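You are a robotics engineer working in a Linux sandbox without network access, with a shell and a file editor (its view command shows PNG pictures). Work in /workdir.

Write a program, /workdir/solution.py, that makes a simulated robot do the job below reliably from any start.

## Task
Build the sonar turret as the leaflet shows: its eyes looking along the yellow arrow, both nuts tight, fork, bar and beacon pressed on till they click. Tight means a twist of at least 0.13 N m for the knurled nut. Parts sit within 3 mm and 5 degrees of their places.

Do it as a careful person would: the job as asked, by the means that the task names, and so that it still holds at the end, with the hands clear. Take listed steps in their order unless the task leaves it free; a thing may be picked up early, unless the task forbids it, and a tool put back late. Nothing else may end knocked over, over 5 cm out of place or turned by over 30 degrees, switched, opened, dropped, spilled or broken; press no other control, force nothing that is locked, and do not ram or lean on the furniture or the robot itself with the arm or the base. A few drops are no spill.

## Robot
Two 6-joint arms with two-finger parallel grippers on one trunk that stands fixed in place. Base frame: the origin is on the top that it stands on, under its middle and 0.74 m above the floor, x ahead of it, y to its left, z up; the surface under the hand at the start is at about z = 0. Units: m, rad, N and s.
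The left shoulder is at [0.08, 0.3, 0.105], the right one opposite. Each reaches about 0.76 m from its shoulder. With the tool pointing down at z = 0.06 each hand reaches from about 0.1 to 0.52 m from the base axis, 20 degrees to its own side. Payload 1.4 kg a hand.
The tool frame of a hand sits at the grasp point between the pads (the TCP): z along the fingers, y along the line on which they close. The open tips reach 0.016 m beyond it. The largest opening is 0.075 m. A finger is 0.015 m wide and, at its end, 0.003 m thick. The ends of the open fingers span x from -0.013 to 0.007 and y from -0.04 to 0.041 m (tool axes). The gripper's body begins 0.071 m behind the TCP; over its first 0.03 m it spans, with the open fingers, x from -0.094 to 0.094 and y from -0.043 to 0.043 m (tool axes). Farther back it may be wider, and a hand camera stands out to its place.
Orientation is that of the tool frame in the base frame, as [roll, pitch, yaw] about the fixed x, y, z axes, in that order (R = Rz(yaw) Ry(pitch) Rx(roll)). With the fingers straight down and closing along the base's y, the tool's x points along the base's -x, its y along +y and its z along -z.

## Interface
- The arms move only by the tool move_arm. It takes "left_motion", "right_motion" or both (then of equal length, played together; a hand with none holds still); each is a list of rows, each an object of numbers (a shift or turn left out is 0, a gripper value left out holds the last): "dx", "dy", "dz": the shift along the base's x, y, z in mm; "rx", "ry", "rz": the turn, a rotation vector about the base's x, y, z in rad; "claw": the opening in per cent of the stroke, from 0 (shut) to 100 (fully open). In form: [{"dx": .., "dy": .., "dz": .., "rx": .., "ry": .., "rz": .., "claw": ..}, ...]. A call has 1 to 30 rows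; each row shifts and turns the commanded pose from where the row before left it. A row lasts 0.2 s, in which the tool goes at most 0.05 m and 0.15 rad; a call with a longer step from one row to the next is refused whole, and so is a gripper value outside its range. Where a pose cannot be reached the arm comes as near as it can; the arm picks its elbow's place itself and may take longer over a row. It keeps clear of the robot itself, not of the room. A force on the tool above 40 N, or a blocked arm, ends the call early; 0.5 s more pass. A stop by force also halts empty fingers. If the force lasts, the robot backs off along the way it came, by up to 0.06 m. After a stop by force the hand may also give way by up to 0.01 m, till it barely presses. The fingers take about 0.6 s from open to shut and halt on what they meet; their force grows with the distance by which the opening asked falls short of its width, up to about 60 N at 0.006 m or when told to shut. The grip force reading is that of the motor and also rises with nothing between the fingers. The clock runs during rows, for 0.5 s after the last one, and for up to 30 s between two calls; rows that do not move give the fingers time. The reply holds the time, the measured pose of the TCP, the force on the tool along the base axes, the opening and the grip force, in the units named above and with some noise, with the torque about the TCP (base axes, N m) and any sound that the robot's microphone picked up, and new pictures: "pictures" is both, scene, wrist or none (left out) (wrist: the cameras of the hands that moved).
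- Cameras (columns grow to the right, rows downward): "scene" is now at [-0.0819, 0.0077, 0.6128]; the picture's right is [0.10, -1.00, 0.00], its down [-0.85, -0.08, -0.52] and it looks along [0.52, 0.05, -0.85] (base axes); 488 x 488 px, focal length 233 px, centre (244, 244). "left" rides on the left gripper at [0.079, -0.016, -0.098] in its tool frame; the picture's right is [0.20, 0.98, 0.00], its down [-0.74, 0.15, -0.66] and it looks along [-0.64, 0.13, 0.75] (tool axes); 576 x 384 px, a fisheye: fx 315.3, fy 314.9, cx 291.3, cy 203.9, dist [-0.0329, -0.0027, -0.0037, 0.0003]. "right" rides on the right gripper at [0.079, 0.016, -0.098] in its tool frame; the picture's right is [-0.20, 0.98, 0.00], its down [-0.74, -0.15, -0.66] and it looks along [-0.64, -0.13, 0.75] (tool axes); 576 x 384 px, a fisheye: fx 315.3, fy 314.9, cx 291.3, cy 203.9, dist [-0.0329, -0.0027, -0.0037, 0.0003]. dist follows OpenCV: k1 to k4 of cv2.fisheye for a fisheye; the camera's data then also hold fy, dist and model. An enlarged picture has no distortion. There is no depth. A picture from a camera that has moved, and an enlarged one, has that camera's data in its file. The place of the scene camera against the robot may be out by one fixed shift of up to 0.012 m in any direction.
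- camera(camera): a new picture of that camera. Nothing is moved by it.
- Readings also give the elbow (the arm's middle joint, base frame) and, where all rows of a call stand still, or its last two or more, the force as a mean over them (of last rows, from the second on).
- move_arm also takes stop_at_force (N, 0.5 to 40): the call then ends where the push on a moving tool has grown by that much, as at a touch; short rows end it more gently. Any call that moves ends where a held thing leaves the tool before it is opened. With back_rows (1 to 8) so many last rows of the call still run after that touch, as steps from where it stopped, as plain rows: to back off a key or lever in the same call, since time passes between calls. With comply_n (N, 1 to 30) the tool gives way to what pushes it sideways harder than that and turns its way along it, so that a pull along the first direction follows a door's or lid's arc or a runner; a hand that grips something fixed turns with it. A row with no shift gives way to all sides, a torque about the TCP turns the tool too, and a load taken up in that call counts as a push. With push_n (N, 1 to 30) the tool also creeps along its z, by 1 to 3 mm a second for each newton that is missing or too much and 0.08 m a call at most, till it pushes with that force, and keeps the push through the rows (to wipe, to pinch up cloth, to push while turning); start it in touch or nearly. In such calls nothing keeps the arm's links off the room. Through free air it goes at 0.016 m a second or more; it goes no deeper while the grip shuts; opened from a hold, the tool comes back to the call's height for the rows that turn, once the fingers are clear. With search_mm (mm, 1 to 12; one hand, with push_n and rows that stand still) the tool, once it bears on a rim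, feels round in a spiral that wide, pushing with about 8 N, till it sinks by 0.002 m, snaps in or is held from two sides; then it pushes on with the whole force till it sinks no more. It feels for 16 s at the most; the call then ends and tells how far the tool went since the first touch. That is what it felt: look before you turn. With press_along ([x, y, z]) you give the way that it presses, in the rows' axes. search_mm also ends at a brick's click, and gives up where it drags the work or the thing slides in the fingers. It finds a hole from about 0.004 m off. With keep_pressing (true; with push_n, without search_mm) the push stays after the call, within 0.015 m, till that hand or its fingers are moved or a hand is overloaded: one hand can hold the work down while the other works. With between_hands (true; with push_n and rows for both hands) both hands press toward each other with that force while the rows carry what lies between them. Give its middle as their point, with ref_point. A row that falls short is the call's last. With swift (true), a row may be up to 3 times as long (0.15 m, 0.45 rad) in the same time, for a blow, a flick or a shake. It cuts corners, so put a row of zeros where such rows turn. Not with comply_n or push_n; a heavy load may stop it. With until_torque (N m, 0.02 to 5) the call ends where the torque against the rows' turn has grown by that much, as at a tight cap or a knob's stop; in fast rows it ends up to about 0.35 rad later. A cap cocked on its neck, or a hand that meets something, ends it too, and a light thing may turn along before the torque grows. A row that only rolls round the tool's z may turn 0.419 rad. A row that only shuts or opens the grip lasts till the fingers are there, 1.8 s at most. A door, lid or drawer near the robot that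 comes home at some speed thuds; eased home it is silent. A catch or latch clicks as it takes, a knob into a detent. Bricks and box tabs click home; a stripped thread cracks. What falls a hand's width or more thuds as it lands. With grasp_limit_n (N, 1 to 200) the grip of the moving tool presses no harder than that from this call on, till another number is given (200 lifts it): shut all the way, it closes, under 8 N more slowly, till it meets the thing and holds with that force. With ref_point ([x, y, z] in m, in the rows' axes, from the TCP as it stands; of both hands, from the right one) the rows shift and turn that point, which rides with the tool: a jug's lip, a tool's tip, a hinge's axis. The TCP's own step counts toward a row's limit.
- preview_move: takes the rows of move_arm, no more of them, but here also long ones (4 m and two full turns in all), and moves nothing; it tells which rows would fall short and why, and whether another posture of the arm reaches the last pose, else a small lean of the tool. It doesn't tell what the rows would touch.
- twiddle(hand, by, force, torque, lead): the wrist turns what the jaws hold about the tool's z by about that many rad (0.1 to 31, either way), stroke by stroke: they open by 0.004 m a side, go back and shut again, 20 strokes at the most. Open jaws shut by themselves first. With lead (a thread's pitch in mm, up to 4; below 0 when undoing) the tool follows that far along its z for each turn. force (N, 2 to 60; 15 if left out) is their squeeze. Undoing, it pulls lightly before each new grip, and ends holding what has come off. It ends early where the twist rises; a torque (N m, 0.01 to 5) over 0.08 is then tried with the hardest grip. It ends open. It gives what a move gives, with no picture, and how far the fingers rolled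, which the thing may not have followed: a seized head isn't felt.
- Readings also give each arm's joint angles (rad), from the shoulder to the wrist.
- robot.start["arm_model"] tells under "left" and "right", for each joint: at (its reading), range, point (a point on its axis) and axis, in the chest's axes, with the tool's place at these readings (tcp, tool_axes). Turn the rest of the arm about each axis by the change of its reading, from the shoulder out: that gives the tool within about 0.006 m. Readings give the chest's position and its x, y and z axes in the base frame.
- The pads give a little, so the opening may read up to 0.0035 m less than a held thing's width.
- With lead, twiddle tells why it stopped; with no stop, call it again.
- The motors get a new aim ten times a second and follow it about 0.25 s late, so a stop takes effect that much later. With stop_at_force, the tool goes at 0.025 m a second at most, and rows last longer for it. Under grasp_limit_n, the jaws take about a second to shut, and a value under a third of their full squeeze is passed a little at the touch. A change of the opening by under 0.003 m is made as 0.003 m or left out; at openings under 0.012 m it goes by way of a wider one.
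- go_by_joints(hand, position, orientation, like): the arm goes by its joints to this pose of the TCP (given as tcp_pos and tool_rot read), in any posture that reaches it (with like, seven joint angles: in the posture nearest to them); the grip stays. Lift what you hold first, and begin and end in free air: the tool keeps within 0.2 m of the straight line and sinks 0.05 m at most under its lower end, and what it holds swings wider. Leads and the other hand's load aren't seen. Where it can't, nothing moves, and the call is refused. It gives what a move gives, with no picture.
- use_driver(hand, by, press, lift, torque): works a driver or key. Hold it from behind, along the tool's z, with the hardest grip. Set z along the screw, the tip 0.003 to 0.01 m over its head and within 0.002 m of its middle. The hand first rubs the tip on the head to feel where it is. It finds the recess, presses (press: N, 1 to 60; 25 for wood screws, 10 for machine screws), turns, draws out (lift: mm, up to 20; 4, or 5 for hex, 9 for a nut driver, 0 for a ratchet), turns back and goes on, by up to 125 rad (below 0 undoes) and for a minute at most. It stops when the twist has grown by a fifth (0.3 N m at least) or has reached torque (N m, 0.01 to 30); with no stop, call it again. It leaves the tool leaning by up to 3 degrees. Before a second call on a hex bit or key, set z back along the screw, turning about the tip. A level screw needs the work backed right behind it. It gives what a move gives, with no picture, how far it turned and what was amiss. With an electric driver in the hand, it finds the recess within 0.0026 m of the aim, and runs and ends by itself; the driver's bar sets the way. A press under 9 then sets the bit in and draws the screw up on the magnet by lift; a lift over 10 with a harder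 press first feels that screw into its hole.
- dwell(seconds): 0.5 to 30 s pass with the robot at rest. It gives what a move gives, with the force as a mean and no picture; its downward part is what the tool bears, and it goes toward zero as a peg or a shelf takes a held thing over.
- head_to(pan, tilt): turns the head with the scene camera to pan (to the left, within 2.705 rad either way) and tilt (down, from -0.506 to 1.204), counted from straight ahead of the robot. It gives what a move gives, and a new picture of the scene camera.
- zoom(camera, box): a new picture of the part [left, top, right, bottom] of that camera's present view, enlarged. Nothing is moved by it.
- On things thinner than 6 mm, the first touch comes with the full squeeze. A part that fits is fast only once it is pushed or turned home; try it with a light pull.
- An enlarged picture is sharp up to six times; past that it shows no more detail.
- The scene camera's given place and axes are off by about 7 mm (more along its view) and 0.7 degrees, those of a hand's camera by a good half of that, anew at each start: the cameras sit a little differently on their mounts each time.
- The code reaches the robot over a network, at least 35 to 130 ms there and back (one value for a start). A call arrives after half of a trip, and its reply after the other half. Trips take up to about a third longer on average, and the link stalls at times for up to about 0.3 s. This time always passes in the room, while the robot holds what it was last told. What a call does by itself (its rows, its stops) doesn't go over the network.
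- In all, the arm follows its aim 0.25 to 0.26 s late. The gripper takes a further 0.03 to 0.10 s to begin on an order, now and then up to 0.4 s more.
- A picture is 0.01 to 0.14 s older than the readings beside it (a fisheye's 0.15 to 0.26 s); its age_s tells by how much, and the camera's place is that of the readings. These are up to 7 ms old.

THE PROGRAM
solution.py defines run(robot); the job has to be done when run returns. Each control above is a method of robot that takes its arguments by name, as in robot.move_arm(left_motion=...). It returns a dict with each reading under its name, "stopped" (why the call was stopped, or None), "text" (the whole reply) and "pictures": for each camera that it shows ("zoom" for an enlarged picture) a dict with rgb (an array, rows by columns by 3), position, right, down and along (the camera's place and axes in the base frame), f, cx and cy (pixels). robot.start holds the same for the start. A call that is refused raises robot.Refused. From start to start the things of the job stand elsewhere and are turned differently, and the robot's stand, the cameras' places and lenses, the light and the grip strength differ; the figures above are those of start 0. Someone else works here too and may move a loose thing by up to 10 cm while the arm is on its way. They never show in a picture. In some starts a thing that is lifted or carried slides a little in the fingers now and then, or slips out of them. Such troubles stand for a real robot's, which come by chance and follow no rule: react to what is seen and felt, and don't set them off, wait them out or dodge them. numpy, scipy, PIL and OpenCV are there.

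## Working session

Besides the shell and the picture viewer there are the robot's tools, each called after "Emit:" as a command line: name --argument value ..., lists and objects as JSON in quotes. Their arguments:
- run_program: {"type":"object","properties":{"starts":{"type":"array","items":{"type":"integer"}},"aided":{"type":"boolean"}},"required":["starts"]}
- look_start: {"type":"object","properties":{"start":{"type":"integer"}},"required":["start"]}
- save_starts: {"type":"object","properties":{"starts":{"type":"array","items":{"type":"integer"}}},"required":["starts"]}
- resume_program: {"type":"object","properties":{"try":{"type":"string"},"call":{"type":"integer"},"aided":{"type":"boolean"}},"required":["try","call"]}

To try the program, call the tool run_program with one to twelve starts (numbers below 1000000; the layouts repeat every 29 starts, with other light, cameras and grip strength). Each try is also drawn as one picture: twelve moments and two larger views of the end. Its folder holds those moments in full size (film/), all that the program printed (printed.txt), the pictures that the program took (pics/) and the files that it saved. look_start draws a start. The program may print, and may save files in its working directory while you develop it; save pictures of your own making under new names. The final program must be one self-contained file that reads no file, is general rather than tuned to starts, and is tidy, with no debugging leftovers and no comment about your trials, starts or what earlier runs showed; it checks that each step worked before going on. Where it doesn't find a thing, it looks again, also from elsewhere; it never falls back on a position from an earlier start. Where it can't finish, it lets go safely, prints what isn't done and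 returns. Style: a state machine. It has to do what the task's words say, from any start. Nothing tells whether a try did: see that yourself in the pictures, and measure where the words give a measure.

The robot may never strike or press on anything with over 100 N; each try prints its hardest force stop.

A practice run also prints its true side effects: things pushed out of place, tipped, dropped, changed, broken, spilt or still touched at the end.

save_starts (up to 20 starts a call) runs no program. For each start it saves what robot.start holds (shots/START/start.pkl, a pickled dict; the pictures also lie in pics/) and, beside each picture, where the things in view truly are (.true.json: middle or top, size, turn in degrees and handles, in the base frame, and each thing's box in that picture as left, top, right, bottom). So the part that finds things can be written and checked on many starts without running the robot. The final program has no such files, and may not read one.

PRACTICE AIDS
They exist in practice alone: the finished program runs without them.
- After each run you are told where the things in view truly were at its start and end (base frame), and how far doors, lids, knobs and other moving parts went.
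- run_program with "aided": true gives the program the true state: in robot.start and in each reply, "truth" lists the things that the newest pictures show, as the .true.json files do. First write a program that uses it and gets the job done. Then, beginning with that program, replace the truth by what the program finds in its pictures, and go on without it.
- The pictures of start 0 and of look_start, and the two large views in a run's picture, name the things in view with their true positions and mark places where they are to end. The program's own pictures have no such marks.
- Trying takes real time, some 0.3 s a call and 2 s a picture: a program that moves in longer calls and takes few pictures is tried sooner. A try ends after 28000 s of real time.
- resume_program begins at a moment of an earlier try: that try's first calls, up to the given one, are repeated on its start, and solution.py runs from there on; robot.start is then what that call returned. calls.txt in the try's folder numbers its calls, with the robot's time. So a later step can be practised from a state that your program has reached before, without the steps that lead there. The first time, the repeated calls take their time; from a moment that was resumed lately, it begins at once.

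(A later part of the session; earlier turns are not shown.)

```bash
cd /workdir/dev; cat p6_find.py p8_robot.py
```

```text
from p3_parts import *
from p4_vision import *


# ---------------------------------------------------------------- the room as a map of heights

class Terrain:
    """The height of whatever stands on each millimetre of the desk, and where things may be set down."""

    CORNER, CELLS = np.array([-0.4, -0.75]), np.array([1400, 1650])

    def __init__(self, heights=None, usable=None):
        self.heights, self.usable = np.zeros(self.CELLS, np.float32) if heights is None else heights, usable

    def cells(self, points):
        return np.clip((points[..., :2] - self.CORNER) / MM, 0, self.CELLS - 1).astype(int)

    def clearances(self, points):
        cells = self.cells(points)
        return points[..., 2] - self.heights[cells[..., 0], cells[..., 1]]

    def stamp(self, shape, T):
        """Adds a shape, as seen from far above."""
        corners = self.cells(apply(T, shape.vertices))
        (x0, y0), (x1, y1) = corners.min(0), corners.max(0) + 1
        eye = np.array([*T[:2, 3], 100.0])
        rays = unit(np.pad(np.mgrid[x0:x1, y0:y1].reshape(2, -1).T * MM + MM / 2 + self.CORNER,
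                           ((0, 0), (0, 1))) - eye)
        tops = eye[2] + rays[:, 2] * cast([(shape, shift(-eye) @ T)], rays)[0]
        np.maximum(self.heights[x0:x1, y0:y1], tops.reshape(x1 - x0, y1 - y0), self.heights[x0:x1, y0:y1],
                   casting='unsafe')

    def block(self, outline, height):
        """Adds an upright prism."""
        cells = self.cells(outline)
        low, high = cells.min(0), cells.max(0) + 1
        prism = cv2.fillConvexPoly(np.zeros(high - low, np.float32),
                                   cv2.convexHull((cells - low)[:, ::-1].astype(np.int32)), float(height))
        patch = self.heights[low[0]:high[0], low[1]:high[1]]
        np.maximum(patch, prism, patch)

    def copy(self):
        return Terrain(self.heights.copy(), self.usable)

    def widened(self, millimetres):
        disc = cv2.getStructuringElement(cv2.MORPH_ELLIPSE, (2 * millimetres + 1,) * 2)
        return Terrain(cv2.dilate(self.heights, disc), self.usable)

    def rest(self, shape, T, along=Z):
        """The pose, shifted along an upward direction till the shape just touches."""
        for _ in range(1 if along is Z else 3):
            T = shift(-along / along[2] * self.clearances(apply(T, shape.skin)).min()) @ T
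        return T


# ---------------------------------------------------------------- finding the board and the parts

def stitch(tiles):
    """One picture from enlarged pictures of the same camera."""
    centres = np.array([(tile['cx'], tile['cy']) for tile in tiles])
    centre = centres.max(0)
    width, height = (centre - centres.min(0) + len(tiles[0]['rgb'])).astype(int)
    rgb = np.full((height, width, 3), 128, np.uint8)
    for tile, own in zip(tiles, centres):
        scale = tiles[0]['f'] / tile['f']
        warp = np.c_[scale * np.eye(2), centre - scale * own + (scale - 1) / 2]
        cv2.warpAffine(tile['rgb'], warp, (width, height), rgb, cv2.INTER_LINEAR, cv2.BORDER_TRANSPARENT)
    return dict(tiles[0], rgb=rgb, cx=centre[0], cy=centre[1])


def blobs(mask, opening=3):
    """The pixels of each connected patch, largest first."""
    mask = cv2.morphologyEx(mask.astype(np.uint8), cv2.MORPH_OPEN, np.ones((opening, opening)))
    count, labels, stats, _ = cv2.connectedComponentsWithStats(mask)
    patches = [np.argwhere(labels[y:y + h, x:x + w] == k)[:, ::-1] + (x, y)
               for k, (x, y, w, h, area) in enumerate(stats) if k and area > 20]
    return sorted(patches, key=len, reverse=True)


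def outline_board(view):
    """The board's rough pose from its green, and how large it appears against its true size."""
    patches = blobs(view.mask('green'), 1 + 2 * int(view.f / 300 + 0.5))
    if not patches:
        return None, 0.0
    pixels = np.vstack([patch for patch in patches if len(patch) > len(patches[0]) / 10])
    middle, sides, degrees = cv2.minAreaRect(view.on_level(pixels, BOARD_TOP)[:, :2].astype(np.float32))
    yaw = degrees * DEG + (np.pi / 2 if sides[0] < sides[1] else 0)
    yaw += np.pi * (rot(yaw * Z)[:2, 1] @ middle < 0)
    return pose(rot(yaw * Z), (*middle, 0)), sum(sides) / (BOARD.high - BOARD.low)[:2].sum()


def level_on_board(view):
    """Corrects the view's camera pose so that the board lies level on the desk. Gives the
    board's pose and the share of its edges that were found."""
    T, scale = outline_board(view)
    eye = view.T[:3, 3]
    T = shift((T[:3, 3] - eye) * (1 / scale - 1)) @ T
    T, share, *_ = fit(BOARD, T, view, (), (14, 10, 6, 3, 2, 2), spreads(20, 1.2))
    level = pose(rot(swing(T[:3, 2], Z)) @ T[:3, :3], T[:3, 3] * (1, 1, 0))
    view.T = level @ inv(T) @ view.T
    return level, share


SURE, PLAUSIBLE = 0.72, 0.5


class Kind:
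    """What a part looks like: its telling colour and how much of it shows (mm²), the ways up on
    which it rests, and the half turns that leave it the same (alike) or nearly so (twins)."""

    def __init__(self, name, colour, area, ups, alike=(), twins=(), is_round=False):
        self.name, self.shape, self.colour, self.is_round = name, SHAPES[name], colour, is_round
        self.area, self.ups = area * MM ** 2, unit(ups)
        self.alike, self.twins = ([np.eye(4)] + [turn(np.pi * axis, self.shape.centre * where) for axis in axes]
                                  for axes, where in ((alike, Z), (twins, 1)))
        self.coloured = np.array([solid.colour == colour for solid in self.shape.solids] + [False])

    @functools.cache
    def attitudes(self, leaning):
        """Turns in which it may lie: flat, or else leaning on something."""
        leans = [lean * d for lean in (0.4, 0.8) for d in circle(Z, 4)] if leaning else [ORIGIN]
        found = []
        for up, lean, yaw in itertools.product(self.ups, leans, np.arange(0, 360, 15) * DEG):
            R = rot(yaw * Z) @ rot(lean) @ rot(swing(up, Z))
            if not found or self.turn_from(np.array(found), R).min() > 10 * DEG:
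                found.append(R)
        return found

    def turn_from(self, A, B):
        """The angle between attitudes, leaving aside turns that make no difference."""
        if self.is_round:
            return np.arccos(np.clip(A[..., :3, 2] @ B[:3, 2], -1, 1))
        traces = [(A[..., :3, :3] * (B[:3, :3] @ S[:3, :3])).sum((-1, -2)) for S in self.alike]
        return np.arccos(np.clip((np.max(traces, 0) - 1) / 2, -1, 1))


KINDS = {kind.name: kind for kind in (
    Kind('foot', 'grey', 12000, [Z], twins=[Z]),
    Kind('servo', 'blue', 1700, [Z, Y, -Y, (0.96, 0, 0.27), (-0.96, 0, 0.27)], twins=[Z]),
    Kind('plate', 'steel', 2700, [Z], alike=[Z]),
    Kind('nut', 'brass', 350, [Z, -Z, Y], twins=[X], is_round=True),
    Kind('fork', 'orange', 1200, [(0, 1, -0.07), Z], alike=[Z]),
    Kind('sensor', 'blue', 800, [Y, -Y, (0, 0.39, 0.92), (0, 0.45, -0.89)], twins=[Y]),
    Kind('bar', 'orange', 1100, [Z, -Z, Y], alike=[Z]),
    Kind('beacon', 'red', 280, [(0, 1, -0.05)], is_round=True))}


def silhouettes(view, bodies, border=2):
    mask = np.zeros(view.size[::-1], np.uint8)
    for shape, T in bodies:
        for solid in shape.solids:
            seen = apply(inv(view.T) @ T, solid.vertices)
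            if seen[:, 2].min() > 0.02:
                cv2.fillConvexPoly(mask, cv2.convexHull(view.pixels(seen).astype(np.int32)), 1)
    return cv2.dilate(mask, np.ones((2 * border + 1,) * 2)) > 0


def colour_agreement(kind, view, T, others=()):
    """How well the places where the part would show its colour match those where the view does."""
    back = inv(view.T)
    corners = view.project(apply(T, kind.shape.vertices))
    low, high = corners.min(0), corners.max(0)
    pixels = grid(*np.linspace(low - (high - low) * 0.1, high + (high - low) * 0.1, 36).T)
    pixels = pixels[view.shows(pixels)]
    which = cast([(kind.shape, back @ T)] + [(s, back @ P) for s, P in others], view.rays(pixels))[1]
    free = which < len(kind.shape.solids)
    expected = kind.coloured[which[free]]
    seen = view.mask(kind.colour)[tuple(np.round(pixels[free]).astype(int).T[::-1])]
    return (expected & seen).sum() / max((expected | seen).sum(), 1)


def best_fit(kind, view, poses, reach, others=(), tries=5):
    """The best of several rough poses, each slid by up to reach (m) and fitted: (merit, pose)."""
    per_mm = view.f * MM / norm(apply(poses[0], kind.shape.centre) - view.T[:3, 3])
    scale = max(1, round(per_mm * 1.2))
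    ranked = slide(view, kind.shape, poses, others, reach * per_mm / MM, scale)
    ranked = sorted(ranked[:3 * tries], key=lambda r: -r[0] - 0.3 * colour_agreement(kind, view, r[1], others))
    results = [(0.0, poses[0])]
    for _, T in ranked[:tries]:
        T, share, *_ = fit(kind.shape, T, view, others, (2 * scale + 1, scale + 2, 3, 2), spreads(10, 17))
        results.append((0.6 * share + 0.4 * colour_agreement(kind, view, T, others), T))
    return max(results, key=lambda result: result[0])


def recognise(kind, view, patch, ground, others=(), leaning=False):
    """The pose that best explains a patch of the part's colour: (merit, pose)."""
    ray = view.T[:3, :3] @ view.rays(patch.mean(0))
    middle = Shape([s for s in kind.shape.solids if s.colour == kind.colour]).centre
    spot = view.on_level(patch.mean(0), 0.02)
    poses = [ground.rest(kind.shape, pose(R, spot - R @ middle), -ray) for R in kind.attitudes(leaning)]
    near = view.around(spot, kind.shape.radius + 0.03)
    merit, T = best_fit(kind, near, poses, 0.25 * kind.shape.radius + 3 * MM, others, 12 if leaning else 5)
    return merit, ground.rest(kind.shape, T, -ray)


def detect(view, names, ground, known, allowed):
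    """Finds the named parts among what the known bodies leave unexplained, at places that
    allowed(point) accepts. Gives (name, pose, merit) for those that it finds."""
    names, known, found = list(names), list(known), []
    for colour in ('grey', 'steel', 'blue', 'orange', 'red', 'brass'):
        tried = {}
        while kinds := {KINDS[name] for name in names if KINDS[name].colour == colour}:
            mask = view.mask(colour) & ~silhouettes(view, known)
            for patch in blobs(mask, int(view.f / 50) if colour == 'grey' else 3):
                spot = view.on_level(patch.mean(0), 0.02)
                area = len(patch) * (apply(inv(view.T), spot)[2] / view.f) ** 2
                near = [(s, P) for s, P in known if norm(apply(P, s.centre) - spot) < s.radius + 0.05]
                for kind in kinds:
                    key = kind.name, len(patch), *patch[0]
                    if key not in tried and allowed(spot) and 0.15 < area / kind.area < 2.4:
                        tried[key] = recognise(kind, view, patch, ground, near), (kind, view, patch, ground, near)
            if max((merit for (merit, _), _ in tried.values()), default=1) < SURE:
                for key, (flat, case) in tried.items():
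                    if case:
                        tried[key] = max(flat, recognise(*case, leaning=True), key=lambda r: r[0]), None
            best = max(tried, key=lambda key: tried[key][0][0], default=None)
            if best is None or tried[best][0][0] < PLAUSIBLE:
                break
            merit, T = tried[best][0]
            names.remove(best[0])
            found.append((best[0], T, merit))
            known.append((SHAPES[best[0]], T))
            tried = {key: tried[key] for key in tried if key[1:] != best[1:] and key[0] in names}
    return found
from p5_kin import *
from p7_belief import *


# ---------------------------------------------------------------- the robot's cameras and arms

STROKE = 0.075
ROW_KEYS, ROW_UNITS = ('dx', 'dy', 'dz', 'rx', 'ry', 'rz'), np.repeat([MM, 1], 3)
PARKED = {'left': np.array([0, -0.25, -1.05, 1.3, 0, 0]), 'right': np.array([0, -1.0, 0.7, 1.25, 0, 0])}

# Sections of a finger along the tool's z: z, front x, back x, inner y, outer y.
FINGER = np.array([(16, 7, -4.73, -0.18, 2.77), (-4.24, 5.89, -22.79, 0.28, 6.78), (-36, 6.59, -53.78, 2.8, 17.26),
                   (-49, 7, -97, 4, 26)])


class Trouble(Exception):
    """A step did not go as it should."""


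@functools.lru_cache(8)
def finger_shape(width):
    solids = []
    for s in SIDES:
        corners = [[(x, s * (width / MM / 2 + y), z) for x, y in
                    ((front, inner), (front, outer), (back, inner), (back, inner + 1.5))]
                   for z, front, back, inner, outer in FINGER]
        solids += [Solid(a + b, 'black') for a, b in zip(corners, corners[1:])]
    return Shape(solids, floor=-24 * MM)


def read_tool(reply, side):
    return pose(Rotation.from_euler('xyz', reply[side + '_tool_rot']).as_matrix(), reply[side + '_tcp_pos'])


def straight_rows(step, pace=0.045):
    """Equal rows for a shift and a turn, each shifting by no more than the pace."""
    n = int(max(norm(step[:3]) / pace, norm(step[3:]) / 0.145)) + 1
    return [dict(zip(ROW_KEYS, (step / ROW_UNITS / n).tolist()))] * n


def rows_through(poses):
    return [row for A, B in zip(poses, poses[1:]) for row in straight_rows(difference(B, A))]


class Link:
    """The line to the robot; keeps the arms' readings fresh."""

    def __init__(self, robot):
        self.robot, self.arms, self.reply = robot, [], robot.start

    def __call__(self, control, **arguments):
        try:
            self.reply = getattr(self.robot, control)(**arguments)
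        except self.robot.Refused as refusal:
            raise Trouble(f'{control} was refused: {refusal}')
        for arm in self.arms if control != 'zoom' else ():
            arm.read(self.reply)
        return self.reply


class Fingers(Frame):
    name = 'fingers'

    @property
    def shape(self):
        return finger_shape(self.parent.width)


class HandCamera(Frame):
    def __init__(self, belief, arm, picture):
        super().__init__(belief, arm, inv(arm.read_pose) @ camera_pose(picture), spreads(3.5, 0.35))
        self.arm, self.bias = arm, 0.0
        self.focal, self.centre = np.array([picture['f'], picture['fy']]), np.array([picture['cx'], picture['cy']])
        self.distortion, self.size = picture['dist'], np.array(picture['rgb'].shape[1::-1])

    def pixels(self, seen):
        """Of points in the camera's frame, in its fisheye picture."""
        angle = np.arctan2(norm(seen[..., :2]), seen[..., 2])[..., None]
        bent = angle * (1 + sum(k * angle ** (2 * i + 2) for i, k in enumerate(self.distortion)))
        return self.centre + self.focal * bent * unit(seen[..., :2])

    def view(self, points, margin):
        """An enlarged picture of the points, with a margin (m) round them."""
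        seen = apply(inv(self.pose), points)
        pixels = np.clip(self.pixels(seen), 0, self.size)
        low, high = pixels.min(0), pixels.max(0)
        side = np.clip((high - low).max() + 2 * margin * self.focal[0] / norm(seen).min(), 160, self.size[1])
        corner = np.clip((low + high - side) / 2, 0, self.size - side)
        bounds = [*corner.tolist(), *(corner + side).tolist()]
        picture = self.arm.link('zoom', camera=self.arm.side, box=bounds)['pictures']['zoom']
        view = View(picture, self.pose, self.bias)
        self.bias = view.bias
        return view


class Arm(Frame):
    """The frame is the tool's. Each joint is off its reading by a fixed amount, by play that
    changes as it moves, and by a flex that grows with its load's lever."""

    OFFSET = np.array([1.5, 1.5, 1.5, 1.5, 1.5, 3.5]) * DEG
    PLAY = np.array([0.15, 0.15, 0.15, 0.3, 0.3, 0.4]) * DEG
    FLEX, FLEX_SPREAD = np.full(6, 3 * DEG), np.full(6, 2 * DEG)
    WEIGHT_AT = np.array([-0.044, 0, -0.11])
    STIFFNESS = np.array([80, 80, 80, 10, 10, 10])

    def __init__(self, belief, stand, link, side):
        self.link, self.side, self.base = link, side, BASES[side]
        self.errors = np.array([np.zeros(6), np.zeros(6), self.FLEX])
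        self.q = inverse(self.base, read_tool(link.reply, side))
        super().__init__(belief, stand, None, np.diag(np.square(np.r_[self.OFFSET, self.PLAY, self.FLEX_SPREAD])))
        self.read(link.reply)
        self.command, self.lag = self.read_pose, np.zeros(6)
        link.arms.append(self)
        self.camera = HandCamera(belief, self, link.reply['pictures'][side])
        self.fingers = Fingers(belief, self, np.eye(4), spreads(0, 0), finger_shape(STROKE).centre)

    def read(self, reply):
        self.read_pose, self.width = read_tool(reply, self.side), reply[self.side + '_grip_width']
        q = inverse(self.base, self.read_pose)
        q = np.where(np.isnan(q), self.q, q)
        travel = np.maximum(np.abs(q - self.q) - 0.001, 0)
        kept = np.exp(-(travel + 0.2 * travel.max()) / 0.1)
        play = np.arange(6, 12) + self.slots.start
        self.belief.P[play] *= kept[:, None]
        self.belief.P[:, play] *= kept
        self.belief.P[play, play] += (1 - kept ** 2) * self.PLAY ** 2
        self.errors[1] *= kept
        self.q, self.levers = q, self.levers_at(q)
        self.correct(np.zeros(18))

    def levers_at(self, q):
        frames = joint_frames(self.base, q)
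        return -jacobian(frames, apply(frames[-1], self.WEIGHT_AT))[2]

    def bend(self, levers):
        return self.errors[0] + self.errors[1] + self.errors[2] * levers

    def correct(self, step):
        self.errors += step.reshape(3, 6)
        self.frames = joint_frames(self.base, self.q + self.bend(self.levers))
        self.local = self.frames[-1]

    def own_slope(self, point):
        J = jacobian(self.parent.pose @ self.frames, point)
        return np.c_[J, J, J * self.levers]

    def posture(self, T):
        """The readings at which the tool truly has the pose, or each of a stack of poses."""
        q = inverse(self.base, inv(self.parent.pose) @ T)
        return q - self.bend(self.levers_at(q) if q.ndim == 1 else self.levers)

    def skeleton(self, q):
        """The joints' frames in the room at these readings."""
        return self.parent.pose @ joint_frames(self.base, q + self.bend(self.levers))

    def play(self, rows, **options):
        """Runs rows; gives the last reply, which may tell of a stop."""
        for first in range(0, len(rows), 30):
            reply = self.link('move_arm', **{self.side + '_motion': rows[first:first + 30]}, **options)
            if reply['stopped']:
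                self.command = self.read_pose
                break
            for row in rows[first:first + 30]:
                self.command = nudge(self.command, np.array([row.get(key, 0) for key in ROW_KEYS]) * ROW_UNITS)
        return reply

    def move(self, rows):
        if stop := self.play(rows)['stopped']:
            raise Trouble(f'the {self.side} arm was stopped: {stop}')
        self.lag = np.nan_to_num(inverse(self.base, self.command) - self.q)

    def follow(self, postures):
        """Goes by its joints through the postures, with a breath at each."""
        rows = []
        for a, b in zip([self.q] + postures, postures):
            poses = forward(self.base, np.linspace(a, b, 21))
            steps = np.array([difference(B, A) for A, B in zip(poses, poses[1:])])
            n = int(21 * max(norm(steps[:, :3]).max() / 0.045, norm(steps[:, 3:]).max() / 0.14)) + 1
            rows += rows_through(forward(self.base, np.linspace(a, b, n + 1))) + [{}]
        self.move(rows)
        if np.abs(self.q - postures[-1]).max() > 0.15:
            raise Trouble(f'the {self.side} arm fell short')

    def way_to(self, T):
        """The shift and turn, as read, that bring the tool truly to the pose."""
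        q = self.posture(T)
        if leeway(q) < -0.01:
            raise Trouble(f"a pose is out of the {self.side} arm's reach")
        return difference(forward(self.base, q), self.read_pose)

    def glide(self, T, within=1.5 * MM, pace=15 * MM, tries=3):
        """Goes straight to the pose, and again by what it missed. Gives what it misses in the end."""
        for left in range(tries, -1, -1):
            step = self.way_to(T)
            missed = max(norm(step[:3]), 0.04 * norm(step[3:]))
            if missed < within or not left:
                return missed
            self.move(straight_rows(step, pace) + [{}])

    def strained(self, T, force, point):
        """The command under which the tool, at the pose, presses with a force (a vector) at a point."""
        q = self.posture(T)
        if leeway(q) < -0.01:
            raise Trouble(f"a pose is out of the {self.side} arm's reach")
        return forward(self.base, q + self.lag + force @ jacobian(self.skeleton(q), point)[:3] / self.STIFFNESS)

    def press(self, T, force=ORIGIN, point=ORIGIN, pace=4 * MM):
        """Makes for the pose without minding what it misses, to press there with the force."""
        return self.play(straight_rows(difference(self.strained(T, force, point), self.command), pace) + [{}] * 2)

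    def open(self, width):
        if abs(width - self.width) > 1.5 * MM:
            self.move([{'claw': 100 * min(width / STROKE, 1)}])

    def shut(self, force):
        self.play([{'claw': 0}], grasp_limit_n=force)
```

```bash
cd /workdir/dev; cat p9_plan.py pa_bench.py
```

```text
from p8_robot import *


# ---------------------------------------------------------------- free room for an arm

GAP = 6 * MM
HOVER = 35 * MM


def finger_points(zs, spacing):
    """Points of both fingers: x, y from the pad's face, z, the side, and 1 where the finger stands open."""
    points = []
    for z in zs:
        front, back, inner, outer = (np.interp(-z, -FINGER[:, 0], column) for column in FINGER.T[1:])
        for x, s in itertools.product(np.linspace(back, front, int((front - back) / spacing) + 2), SIDES):
            points += [(x, s * y, z, s, opened) for y, opened in ((inner + 1, 0), (inner, 1), (outer, 1))]
    return np.array(points) * (MM, MM, MM, 1, 1)


def housing_points():
    rack = box((-97, 10), (-45, 45), (-100, -52), 'black')
    motor = lathe(at(-44), [(34, -200), (34, -100)], 'black', sides=10)
    camera = box((72, 101), (-32, 32), (-125, -96), 'black')
    stick = box((10, 72), (-18, 18), (-125, -95), 'black')
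    return np.pad(np.vstack([skin(solid, 16 * MM) for solid in (rack, motor, camera, stick)]), ((0, 0), (0, 2)))


TIPS = finger_points(np.arange(16, -15, -3), 5)
BODY = np.vstack([finger_points((-22, -31, -40, -49), 12), housing_points()])
GIRTH = 0.04 * np.vstack([circle(Z, 8), 0.7 * (circle(Z, 8) - Z), -Z])


def gripper_points(T, points, width, gap):
    """The points for a stack of tool poses, with the fingers gap off a thing of the width."""
    spread = points[:, 3] * (np.reshape(width, (-1, 1)) / 2 + points[:, 4] * gap)
    return apply(T, points[:, :3]) + spread[..., None] * T[:, None, :3, 1]


def way_up(T):
    """The direction nearest to upward in which open fingers slip off a thing."""
    return unit(Z - T[..., :3, 1] * T[..., 2:3, 1])


def shortfall(value, wanted):
    return np.clip(1 - value / wanted, 0, None)


class Space:
    """Judges tool poses and paths by the room that they leave. Costs are infinite where there is none."""

    def __init__(self, terrain):
        self.terrain = terrain
        self.tight = terrain.widened(1)
        self.close = self.tight.widened(3)
        self.near = self.close.widened(4)
        self.wide = self.near.widened(6).widened(6)

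    def body_room(self, arm, q, width, gap, load=()):
        """Clearance of the arm and the gripper's body under a small and a large side margin."""
        frames = arm.skeleton(q)
        shoulder, elbow, wrist, neck = frames[1:5, :, None, :3, 3]
        body = gripper_points(frames[-1], BODY, width, gap)
        along = np.clip(((body[:, ::4] - shoulder) * (elbow - shoulder)).sum(-1) / LINKS[2, 2] ** 2, 0, 1)
        from_upper_arm = norm(body[:, ::4] - shoulder - along[..., None] * (elbow - shoulder)).min(1) - 0.05
        spine = np.concatenate([elbow + (wrist - elbow) * np.linspace(0.3, 1, 7)[:, None],
                                (wrist + neck) / 2, neck], 1)
        points = [body, (spine[:, :, None] + GIRTH).reshape(len(q), -1, 3)]
        points = np.concatenate(points + ([apply(frames[-1], load)] if len(load) else []), 1)
        return [np.minimum(side.clearances(points).min(1), from_upper_arm) for side in (self.near, self.wide)]

    def costs(self, arm, T, width, gap=GAP):
        """Of a stack of poses at which the fingers take or leave a thing."""
        width, costs = np.broadcast_to(width, len(T)), np.full(len(T), np.inf)
        i = np.flatnonzero((T[:, 2, 2] < -0.2) & (np.abs(T[:, 2, 1]) < 0.7))
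        q = arm.posture(T[i])
        reach = np.minimum(leeway(q), leeway(arm.posture(shifted(T[i], HOVER * Z))))
        i, q, reach = (a[reach > 0.04] for a in (i, q, reach))
        tips = gripper_points(T[i], TIPS, width[i], gap)
        touch = np.minimum(self.tight.clearances(tips), self.tight.clearances(
            tips + 12 * MM * way_up(T[i])[:, None])).min(1)
        i, q, reach, tips, touch = (a[touch > 0.3 * MM] for a in (i, q, reach, tips, touch))
        if len(i):
            near, wide = self.body_room(arm, q, width[i], gap)
            costs[i] = (np.where(near > 2 * MM, 0, np.inf) + 2 * shortfall(reach, 0.3) ** 2
                        + shortfall(touch, 2.5 * MM) + 1.5 * (self.close.clearances(tips).min(1) < 0)
                        + shortfall(near, 10 * MM) + 0.7 * (wide < 0)
                        + 0.4 * q[:, 4] ** 2 + 0.05 * q[:, 5] ** 2 + 0.7 * (1 + T[i, 2, 2]) + 4 * T[i, 2, 1] ** 2)
        return costs

    def path(self, arm, goal, load=()):
        """Postures through which the arm gets to the goal, with load as points in the tool's frame."""
        def lifts(q):
            T = forward(arm.base, q)
            raised = [inverse(arm.base, shifted(T, h * Z)) for h in (0.03, 0.06, 0.1, 0.16)]
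            raised += [q - a * np.eye(6)[1] for a in (0.2, 0.45, 0.8)] + [(q + PARKED['left']) / 2]
            return [[]] + [[p] for p in raised if leeway(p) > 0.02]

        def cost(route):
            q = np.vstack([np.linspace(a, b, int(np.abs(b - a).max() / 0.05) + 2)
                           for a, b in zip([arm.q] + route, route)])
            near, wide = self.body_room(arm, q, arm.width, 0, load)
            tips = arm.skeleton(q)[-1, :, :3, 3]
            from_ends = np.minimum(norm(tips - tips[0]), norm(tips - tips[-1]))
            danger = (shortfall(near, np.minimum(0.02, min(near[0], near[-1]) / 2 + from_ends / 4).clip(MM)) * 10
                      + shortfall(wide, 0.03).clip(0, 2) * np.minimum(from_ends / 0.05, 1))
            return 2 * danger.max() + norm(np.diff(tips, axis=0)).sum() + 0.03 * len(route), near.min(), near[[0, -1]]

        tips = gripper_points(np.eye(4)[None], TIPS[::5], arm.width, 0)[0]
        load = np.vstack([tips, load]) if len(load) else tips
        routes = [a + b + [goal] for a in lifts(arm.q) for b in lifts(goal)]
        (_, least, ends), route = min(((cost(route), route) for route in routes), key=lambda pair: pair[0][0])
        if least < min(0, *ends) - 2 * MM:
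            raise Trouble(f'no free way for the {arm.side} arm')
        return route


# ---------------------------------------------------------------- ways to hold the parts

PITCH_STEP = 7.5 * DEG
LEANS = np.arange(-2, 3)
LEAN_COSTS = 0.35 * LEANS ** 2
REGRIP_COST = 4.0


class Grips:
    """A table of tool poses in a part's frame, with a column for each pitch about the closing line.
    Holds are (closing line, point between the pads, width, how far the tips may pass that point, cost).
    Stands are the ways up on which the part may be set down."""

    def __init__(self, name, holds, stands, force):
        self.kind, self.holds, self.stands, self.force = KINDS[name], holds, unit(stands), force

    def table(self):
        poses, widths, costs = [], [], []
        for axis, point, width, depths, cost in self.holds:
            for depth, y in itertools.product(depths, (axis, -axis)):
                start = pose(np.array([np.cross(y, -Z), y, -Z]).T, point * MM)
                poses.append([start @ turn(k * PITCH_STEP * Y) @ shift(at(-1.1, 0, depth - 16) * MM)
                              for k in range(48)])
                widths.append([width * MM] * 48)
                costs.append([cost + 0.15 * (depths[0] - depth)] * 48)
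        poses, widths, costs = np.array(poses), np.array(widths), np.array(costs)
        points = gripper_points(poses.reshape(-1, 4, 4), np.vstack([TIPS, BODY]), widths, GAP)
        for solid in self.kind.shape.solids:
            near = np.argwhere(norm(points - solid.centre) < solid.radius)
            inside = (points[tuple(near.T)] @ solid.planes[:, :3].T + solid.planes[:, 3]).max(1) < 0
            costs.flat[near[inside, 0]] = np.inf
        return poses, widths, costs

    def variants(self, T):
        """All poses in which the part looks and works the same as at T."""
        if not self.kind.is_round:
            return T @ np.array(self.kind.alike)
        level = np.arctan2(T[2, 1], T[2, 0]) if abs(T[2, 2]) < 0.9 else 0.0
        return T @ np.array([turn((level + spin) * Z) for spin in np.arange(0, 360, 15) * DEG])

    def rate(self, space, arm, T, gap=GAP):
        """For each grip its cost with the part at T, and the tool's pose."""
        poses, widths, costs = self.table
        tools = self.variants(T)[:, None, None] @ poses
        usable = np.broadcast_to(np.isfinite(costs), tools.shape[:3])
        rated = np.full(usable.shape, np.inf)
        rated[usable] = space.costs(arm, tools[usable], np.broadcast_to(widths, usable.shape)[usable], gap)
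        return rated.min(0), np.take_along_axis(tools, rated.argmin(0)[None, ..., None, None], 0)[0]

    def placings(self, terrain, spots):
        """Poses in which the part may be set down at the spots."""
        shape, found = self.kind.shape, []
        for up, spot in itertools.product(self.stands, spots):
            yaws = 1 if self.kind.is_round and abs(up[2]) > 0.9 else 12
            for yaw in np.arange(yaws) * 30 * DEG:
                R = rot(yaw * Z) @ rot(swing(up, Z))
                found.append(terrain.rest(shape, pose(R, spot - R @ shape.centre)))
        return found


GRIPS = {grips.kind.name: grips for grips in (
    Grips('foot', [(Y, at(0, 0, 25), 27.2, (11, 8), 0)], [Z], 45),
    Grips('servo', [(Y, at(0, 0, 29), 20, (7, 5), 0), (Y, at(0, 0, 17), 20, (7, 4), 0),
                    (X, at(0, 0, 27.5), 54, (6, 4, 2), 0.3)], [Z, Y, -Y], 35),
    Grips('plate', [(Y, at(0, 0, 2), 35.6, (5, 3, 1), 0)], [Z], 35),
    Grips('nut', [(Y, at(0, 0, 8), 19.5, (6, 4, 2), 0)], [Z, Y], 30),
    Grips('fork', [(X, at(0, 0, 24), 57.8, (6, 4, 2, 0), 0), (Y, at(0, 0, 11.8), 15.8, (4, 2), 0.5)],
          [(0, 1, -0.07)], 35),
    Grips('sensor', [(X, at(0, 0, 21), 46, (4, 2, 0, -1), 0), (X, at(0, -7.5, 13), 38.9, (5, 3, 1), 0),
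                     (Y, at(0, -1.3, 23), 4.3, (2,), 0)], [Y, -Y, (0, 0.39, 0.92)], 25),
    Grips('bar', [(Y, at(0, 0, 6), 16, (4, 2), 0), (X, at(0, 0, 4), 62, (2, 0), 0.5)], [Z, Y], 35),
    Grips('beacon', [(Y, at(0, 0, 16), 17.5, (6, 4, 2), 0)], [(0, 1, -0.05)], 35))}


def free_spots(terrain, radius, arms, count):
    """Level places with room for a thing of the radius, handy for the arms and some way apart."""
    coarse = terrain.widened(2).heights[::4, ::4]
    rough = cv2.morphologyEx(coarse, cv2.MORPH_GRADIENT, np.ones((3, 3))) > MM
    level = ~rough & (coarse < BOARD_TOP + MM) & terrain.usable[::4, ::4]
    room = 4 * MM * cv2.distanceTransform(level.astype(np.uint8), cv2.DIST_L2, 5)
    cells = np.argwhere(room > radius)
    points = np.c_[cells * 4 * MM + terrain.CORNER, coarse[tuple(cells.T)]]
    merits = np.minimum(room[tuple(cells.T)] - radius, 0.05)
    for arm in arms:
        merits -= 8 * (norm(points[:, :2] - apply(arm.parent.pose, arm.base)[:2]) - 0.28) ** 2
    spots = []
    while len(spots) < count and np.isfinite(merits).any():
        spots.append(points[merits.argmax()])
        merits[norm(points - spots[-1]) < 0.07] = -np.inf
    return spots


class Plan:
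    """The cheapest chain of picks that brings a part into a grip in which it can be put where it belongs.
    finish holds, for each arm, the cost of ending in each grip."""

    def __init__(self, grips, space, finish, T, shunned=()):
        self.grips, self.space, self.onward, self.stops = grips, space, dict(finish), []
        self.first = {arm: grips.rate(space, arm, T) for arm in finish}
        for arm, row, column in shunned:
            self.first[arm][0][row, (column + LEANS[1:-1]) % 48] += 3
        if self.best()[0] > REGRIP_COST + 1:
            self.add_stops(finish)

    def best(self):
        """The cost of the whole chain, and the arm, grip and tool pose of its first pick."""
        options = []
        for arm, (costs, tools) in self.first.items():
            total = costs + self.grips.table[2] + self.onward[arm]
            grip = np.unravel_index(total.argmin(), total.shape)
            options.append((total[grip], arm, grip, tools[grip]))
        return min(options, key=lambda option: option[0])

    def add_stops(self, finish):
        """Allows for setting the part down and taking it anew, up to three times."""
        takers = [arm for arm in finish if np.isfinite(finish[arm]).any()]
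        nearest = min(finish, key=lambda arm: self.first[arm][0].min())
        arms = [arm for arm in finish if arm in takers or arm is nearest]
        spots = free_spots(self.space.terrain, self.grips.kind.shape.radius + 0.012, arms, 3)
        poses = self.grips.placings(self.space.terrain, spots)
        if not poses:
            return
        rated = {arm: np.array([self.grips.rate(self.space, arm, T)[0] for T in poses]) for arm in arms}
        for _ in range(3):
            rest = REGRIP_COST + np.min([(rated[arm] + self.grips.table[2] + self.onward[arm]).min((1, 2))
                                         for arm in arms], 0)
            for arm in arms:
                setting = (rated[arm] + rest[:, None, None]).min(0)
                self.onward[arm] = np.min([finish[arm]] + [np.roll(setting, lean, 1) + cost
                                                           for lean, cost in zip(LEANS, LEAN_COSTS)], 0)
        self.stops = [(cost, T) for cost, T in zip(rest, poses) if np.isfinite(cost)]

    def set_down(self, arm, held, width):
        """For a part whose pose in the tool's frame is held: the cost of going on by way of a stop,
        the tool's pose there, and the pose in which the part will come to rest."""
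        options = [(np.inf, None, None)]
        shape = self.grips.kind.shape
        for rest, T in self.stops:
            tools = self.grips.variants(T) @ inv(held)
            tools = tools[np.abs(tools[:, 2, 1]) < 0.2]
            middle, ground = apply(T, shape.centre), apply(T, shape.vertices)[:, 2].min()
            for lean, cost in zip(LEANS, LEAN_COSTS) if len(tools) else ():
                leaning = np.array([turn(lean * PITCH_STEP * tool[:3, 1], middle) @ tool for tool in tools])
                leaning[:, 2, 3] += ground - apply(leaning @ held, shape.vertices)[..., 2].min(1)
                costs = self.space.costs(arm, leaning, width, GAP / 2)
                options.append((rest + cost + costs.min(), leaning[costs.argmin()], tools[costs.argmin()] @ held))
        return min(options, key=lambda option: option[0])
from p9_plan import *


# ---------------------------------------------------------------- the workplace, and looking at it

NAMES = ('foot', 'servo', 'plate', 'nut', 'nut', 'fork', 'sensor', 'bar', 'beacon')
DOWN = np.diag([-1.0, 1, -1])
FOUND = 0.5

# Round the board, as x span, y span and height: the walls, the spools, the shirt and the sloping leaflet.
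KEEP_OUT = [((-0.9, 0.9), (0.32, 0.6), 1.0), ((-0.9, -0.585), (-0.45, 0.6), 1.0), ((0.63, 0.9), (-0.45, 0.6), 1.0),
            ((0.54, 0.65), (-0.45, 0.32), 0.15), ((-0.6, -0.34), (-0.18, 0.14), 0.135)]
KEEP_OUT += [((-0.212, 0.212), (0.135 + h / 2, 0.33), h + 0.01) for h in np.arange(0, 0.27, 0.01)]
WORK_AREA = (-0.36, 0.36), (-0.27, 0.17)


class Bench:
    def __init__(self, robot):
        self.link, self.belief = Link(robot), Belief()
        self.room = Frame(self.belief, None, np.eye(4), spreads(0, 0))
        self.stand = Frame(self.belief, self.room, np.eye(4), spreads((15, 15, 1), (0.2, 0.2, 0.8)))
        self.left, self.right = self.arms = [Arm(self.belief, self.stand, self.link, side) for side in BASES]
        self.parts = [Part(self.belief, name) for name in NAMES]
        self.board = self.ground = self.overlook = None
        self.boxes, self.calibrated = [], set()

    def bodies(self, without=()):
        """What may hide a part."""
        bodies = [(part.shape, part.pose) for part in self.parts if part.parent and part not in without]
        return bodies + [(shape, shift(-1.5 * MM * Z) @ self.board) for shape in (BOARD, HOLDERS, RISERS)]

    def terrain(self, without=()):
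        terrain = self.ground.copy()
        for base in BASES.values():
            terrain.block(apply(self.stand.pose, base + grid((-0.04, 0.04), (-0.102, 0.102), (0,))), 0.008)
            terrain.block(apply(self.stand.pose, base + 0.052 * circle(Z, 12)), 0.17)
        terrain.block(apply(self.stand.pose, 0.06 * circle(Z, 12)), 0.04)
        terrain.block(apply(self.stand.pose, 0.032 * circle(Z, 12)), 1.0)
        for part in self.parts:
            if part.parent and part.parent not in self.arms and part not in without:
                terrain.stamp(part.shape, part.pose)
        return terrain

    def space(self, without=()):
        return Space(self.terrain(without))

    # -------- with the scene camera

    def aim_head(self):
        """Turns the head to the board and finds it. The board's level defines the room."""
        board = outline_board(View(self.link.robot.start['pictures']['scene']))[0]
        for pan in (0.0, 0.5, -0.5) if board is None else (np.arctan2(board[1, 3], board[0, 3] + 0.13), 0.0):
            view = View(self.link('head_to', pan=float(pan), tilt=1.0)['pictures']['scene'])
            board, scale = outline_board(view)
            if board is None or not 0.85 < scale < 1.15:
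                continue
            self.boxes = tile_boxes(view, apply(board, grid(*WORK_AREA, (0,))))
            view = self.overview()
            board, share = level_on_board(view)
            if share > 0.4:
                area = Terrain()
                area.block(apply(board, grid(*WORK_AREA, (0,))), 1)
                self.board, self.overlook, self.ground = board, view.T, Terrain(usable=area.heights > 0)
                for shape in (BOARD, HOLDERS, RISERS):
                    self.ground.stamp(shape, board)
                for xs, ys, height in KEEP_OUT:
                    self.ground.block(apply(board, grid(xs, ys, (0,))), height)
                return view
        raise Trouble('the parts board is not to be seen')

    def overview(self):
        tiles = [self.link('zoom', camera='scene', box=box)['pictures']['zoom'] for box in self.boxes]
        return View(stitch(tiles), self.overlook)

    def may_lie_at(self, point):
        x, y, _ = apply(inv(self.board), point)
        return abs(x) < 0.42 and -0.4 < y < (0.15 if abs(x) < 0.24 else 0.3)

    def find_missing(self, view, doubt, hidden=()):
        """Looks in a view for the parts whose places are unknown."""
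        missing = [part for part in self.parts if not part.parent]
        known = [(part.shape, part.pose) for part in self.parts if part.parent] + [(HOLDERS, self.board), *hidden]
        for name, T, _ in detect(view, [part.name for part in missing], self.ground, known, self.may_lie_at):
            part = next(part for part in missing if part.name == name and not part.parent)
            part.put(self.room, T, doubt)

    # -------- with a hand's camera

    def match(self, arm, view, thing, extra=0.0, starts=None):
        """Fits a part or the fingers to a hand's view, near where they are believed to be."""
        view.T = arm.camera.pose
        others = self.bodies([thing]) + ([] if thing is arm.fingers else [(arm.fingers.shape, arm.pose)])
        doubt = self.belief.doubt(arm.camera, thing) + extra
        per_mm = view.f * MM / norm(thing.middle - view.T[:3, 3])
        reach = min(3 * np.sqrt(np.linalg.eigvalsh(doubt[:3, :3])[-1]) + MM, 0.05)
        blur = np.sqrt(np.linalg.eigvalsh(doubt[3:, 3:])[-1]) * thing.shape.radius
        first = int(np.clip(per_mm * (0.6 + blur / MM), 4, 14))
        reaches = [r for r in (first, 9, 6) if r <= first] + [4, 3, 2]
        fits = [Fit(thing.pose, 0.0, None, None)]
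        for start in [thing.pose] if starts is None else starts:
            for _, T in slide(view, thing.shape, [start], others, reach / MM * per_mm, max(1, round(per_mm / 2))):
                fits.append(fit(thing.shape, T, view, others, reaches, 4 * doubt + spreads(0.3, 0.5), start))
        return max(fits, key=lambda result: result.share)

    def accept(self, arm, thing, result):
        """Takes a fit into the belief. If it is far from what was believed, the thing has moved."""
        depth = (thing.middle - arm.camera.middle) * (0.002 + 0.15 * MM / thing.shape.radius)
        noise = result.noise + spreads(0.1, 0.25) + block_diag(np.outer(depth, depth), np.zeros((3, 3)))
        if thing is not arm.fingers and thing.kind.is_round:
            noise[3:, 3:] += np.outer(result.pose[:3, 2], result.pose[:3, 2])
        pivot = shift(thing.pivot)
        if thing is not arm.fingers:
            thing.loosen(spreads(0.1, 0.15))
        error = difference(result.pose @ pivot, thing.pose @ pivot) + result.rest
        surprise = error @ np.linalg.solve(self.belief.doubt(arm.camera, thing) + noise, error)
        if surprise > 40 and thing is not arm.fingers:
            thing.loosen(spreads(5, 5))
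        self.belief.measure(arm.camera, thing, result.pose, noise, result.rest)

    def sight(self, arm, view, thing, extra=0.0):
        result = self.match(arm, view, thing, extra)
        if result.share > FOUND:
            self.accept(arm, thing, result)
        return result.share > FOUND

    def picture(self, arm, things, margin=6 * MM):
        margin += 2 * max(np.sqrt(np.diag(self.belief.doubt(arm.camera, thing))[:3].max()) for thing in things)
        return arm.camera.view(np.vstack([apply(thing.pose, thing.shape.vertices) for thing in things]), margin)

    def look(self, arm, things):
        """One picture of the things; tells for each whether it is where it is believed to be."""
        view = self.picture(arm, things)
        return [self.sight(arm, view, thing) for thing in things]

    def vantages(self, arm, space, point, distance):
        """Costs and postures from which a hand's camera has the point in view."""
        attitudes = [rot(yaw * Z) @ rot(pitch * Y) @ DOWN
                     for yaw, pitch in grid(range(0, 360, 30), (15, 0, -20, -40)) * DEG]
        tools = np.array([pose(R, point - R[:, 2] * distance) for R in attitudes])
        costs = space.costs(arm, shifted(tools, -0.015 * Z), STROKE, 0.015)
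        return costs[np.isfinite(costs)], arm.posture(tools[np.isfinite(costs)])

    def travel(self, arm, space, goal):
        load = [apply(part.local, part.shape.skin[::7]) for part in self.parts if part.parent is arm]
        arm.follow(space.path(arm, goal, *load))

    def calibrate(self, arm, marks):
        """Finds where a hand's camera sits, from its fingers, and how the arm errs, from views of parts."""
        space, visited = self.space(), []
        for distance, width in ((0.13, STROKE), (0.1, 0.035), (0.1, 0.06), (0.09, None)):
            costs, postures = self.vantages(arm, space, marks[0].middle, distance)
            if not len(costs):
                continue
            novelty = np.min([norm((postures - q) * (1, 1, 1, 2, 1, 1)) for q in visited] or [0], 0)
            self.travel(arm, space, postures[(costs - np.minimum(novelty, 1.5)).argmin()])
            if width:
                arm.open(width)
                tips = arm.fingers.shape.vertices[arm.fingers.shape.vertices[:, 2] > -0.01]
                self.sight(arm, arm.camera.view(apply(arm.pose, tips), 0.01), arm.fingers)
            else:
                arm.move([{}])
            if any(self.look(arm, marks)):
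                visited.append(arm.q)
        return len(visited) > 1


def tile_boxes(view, corners):
    """Boxes for enlarged pictures that together cover an area of the scene camera's view."""
    outline = cv2.convexHull(view.project(corners).astype(np.float32))
    side = view.size[0] * view.f / 1050
    low, high = np.maximum(outline.min((0, 1)), 0), np.minimum(outline.max((0, 1)), view.size)
    counts = np.minimum(np.ceil((high - low) / (side - 2)), (view.size - 2) // (side - 2)).astype(int)
    first = np.clip((low + high - counts * (side - 2)) / 2, 0, view.size - counts * (side - 2) - 2)
    boxes = []
    for corner in first + grid(*map(range, counts)) * (side - 2):
        square = cv2.convexHull((corner + side * grid((0, 1), (0, 1))).astype(np.float32))
        if cv2.intersectConvexConvex(outline, square)[0] > 30:
            boxes.append([*corner.tolist(), *(corner + side).tolist()])
    return boxes
```

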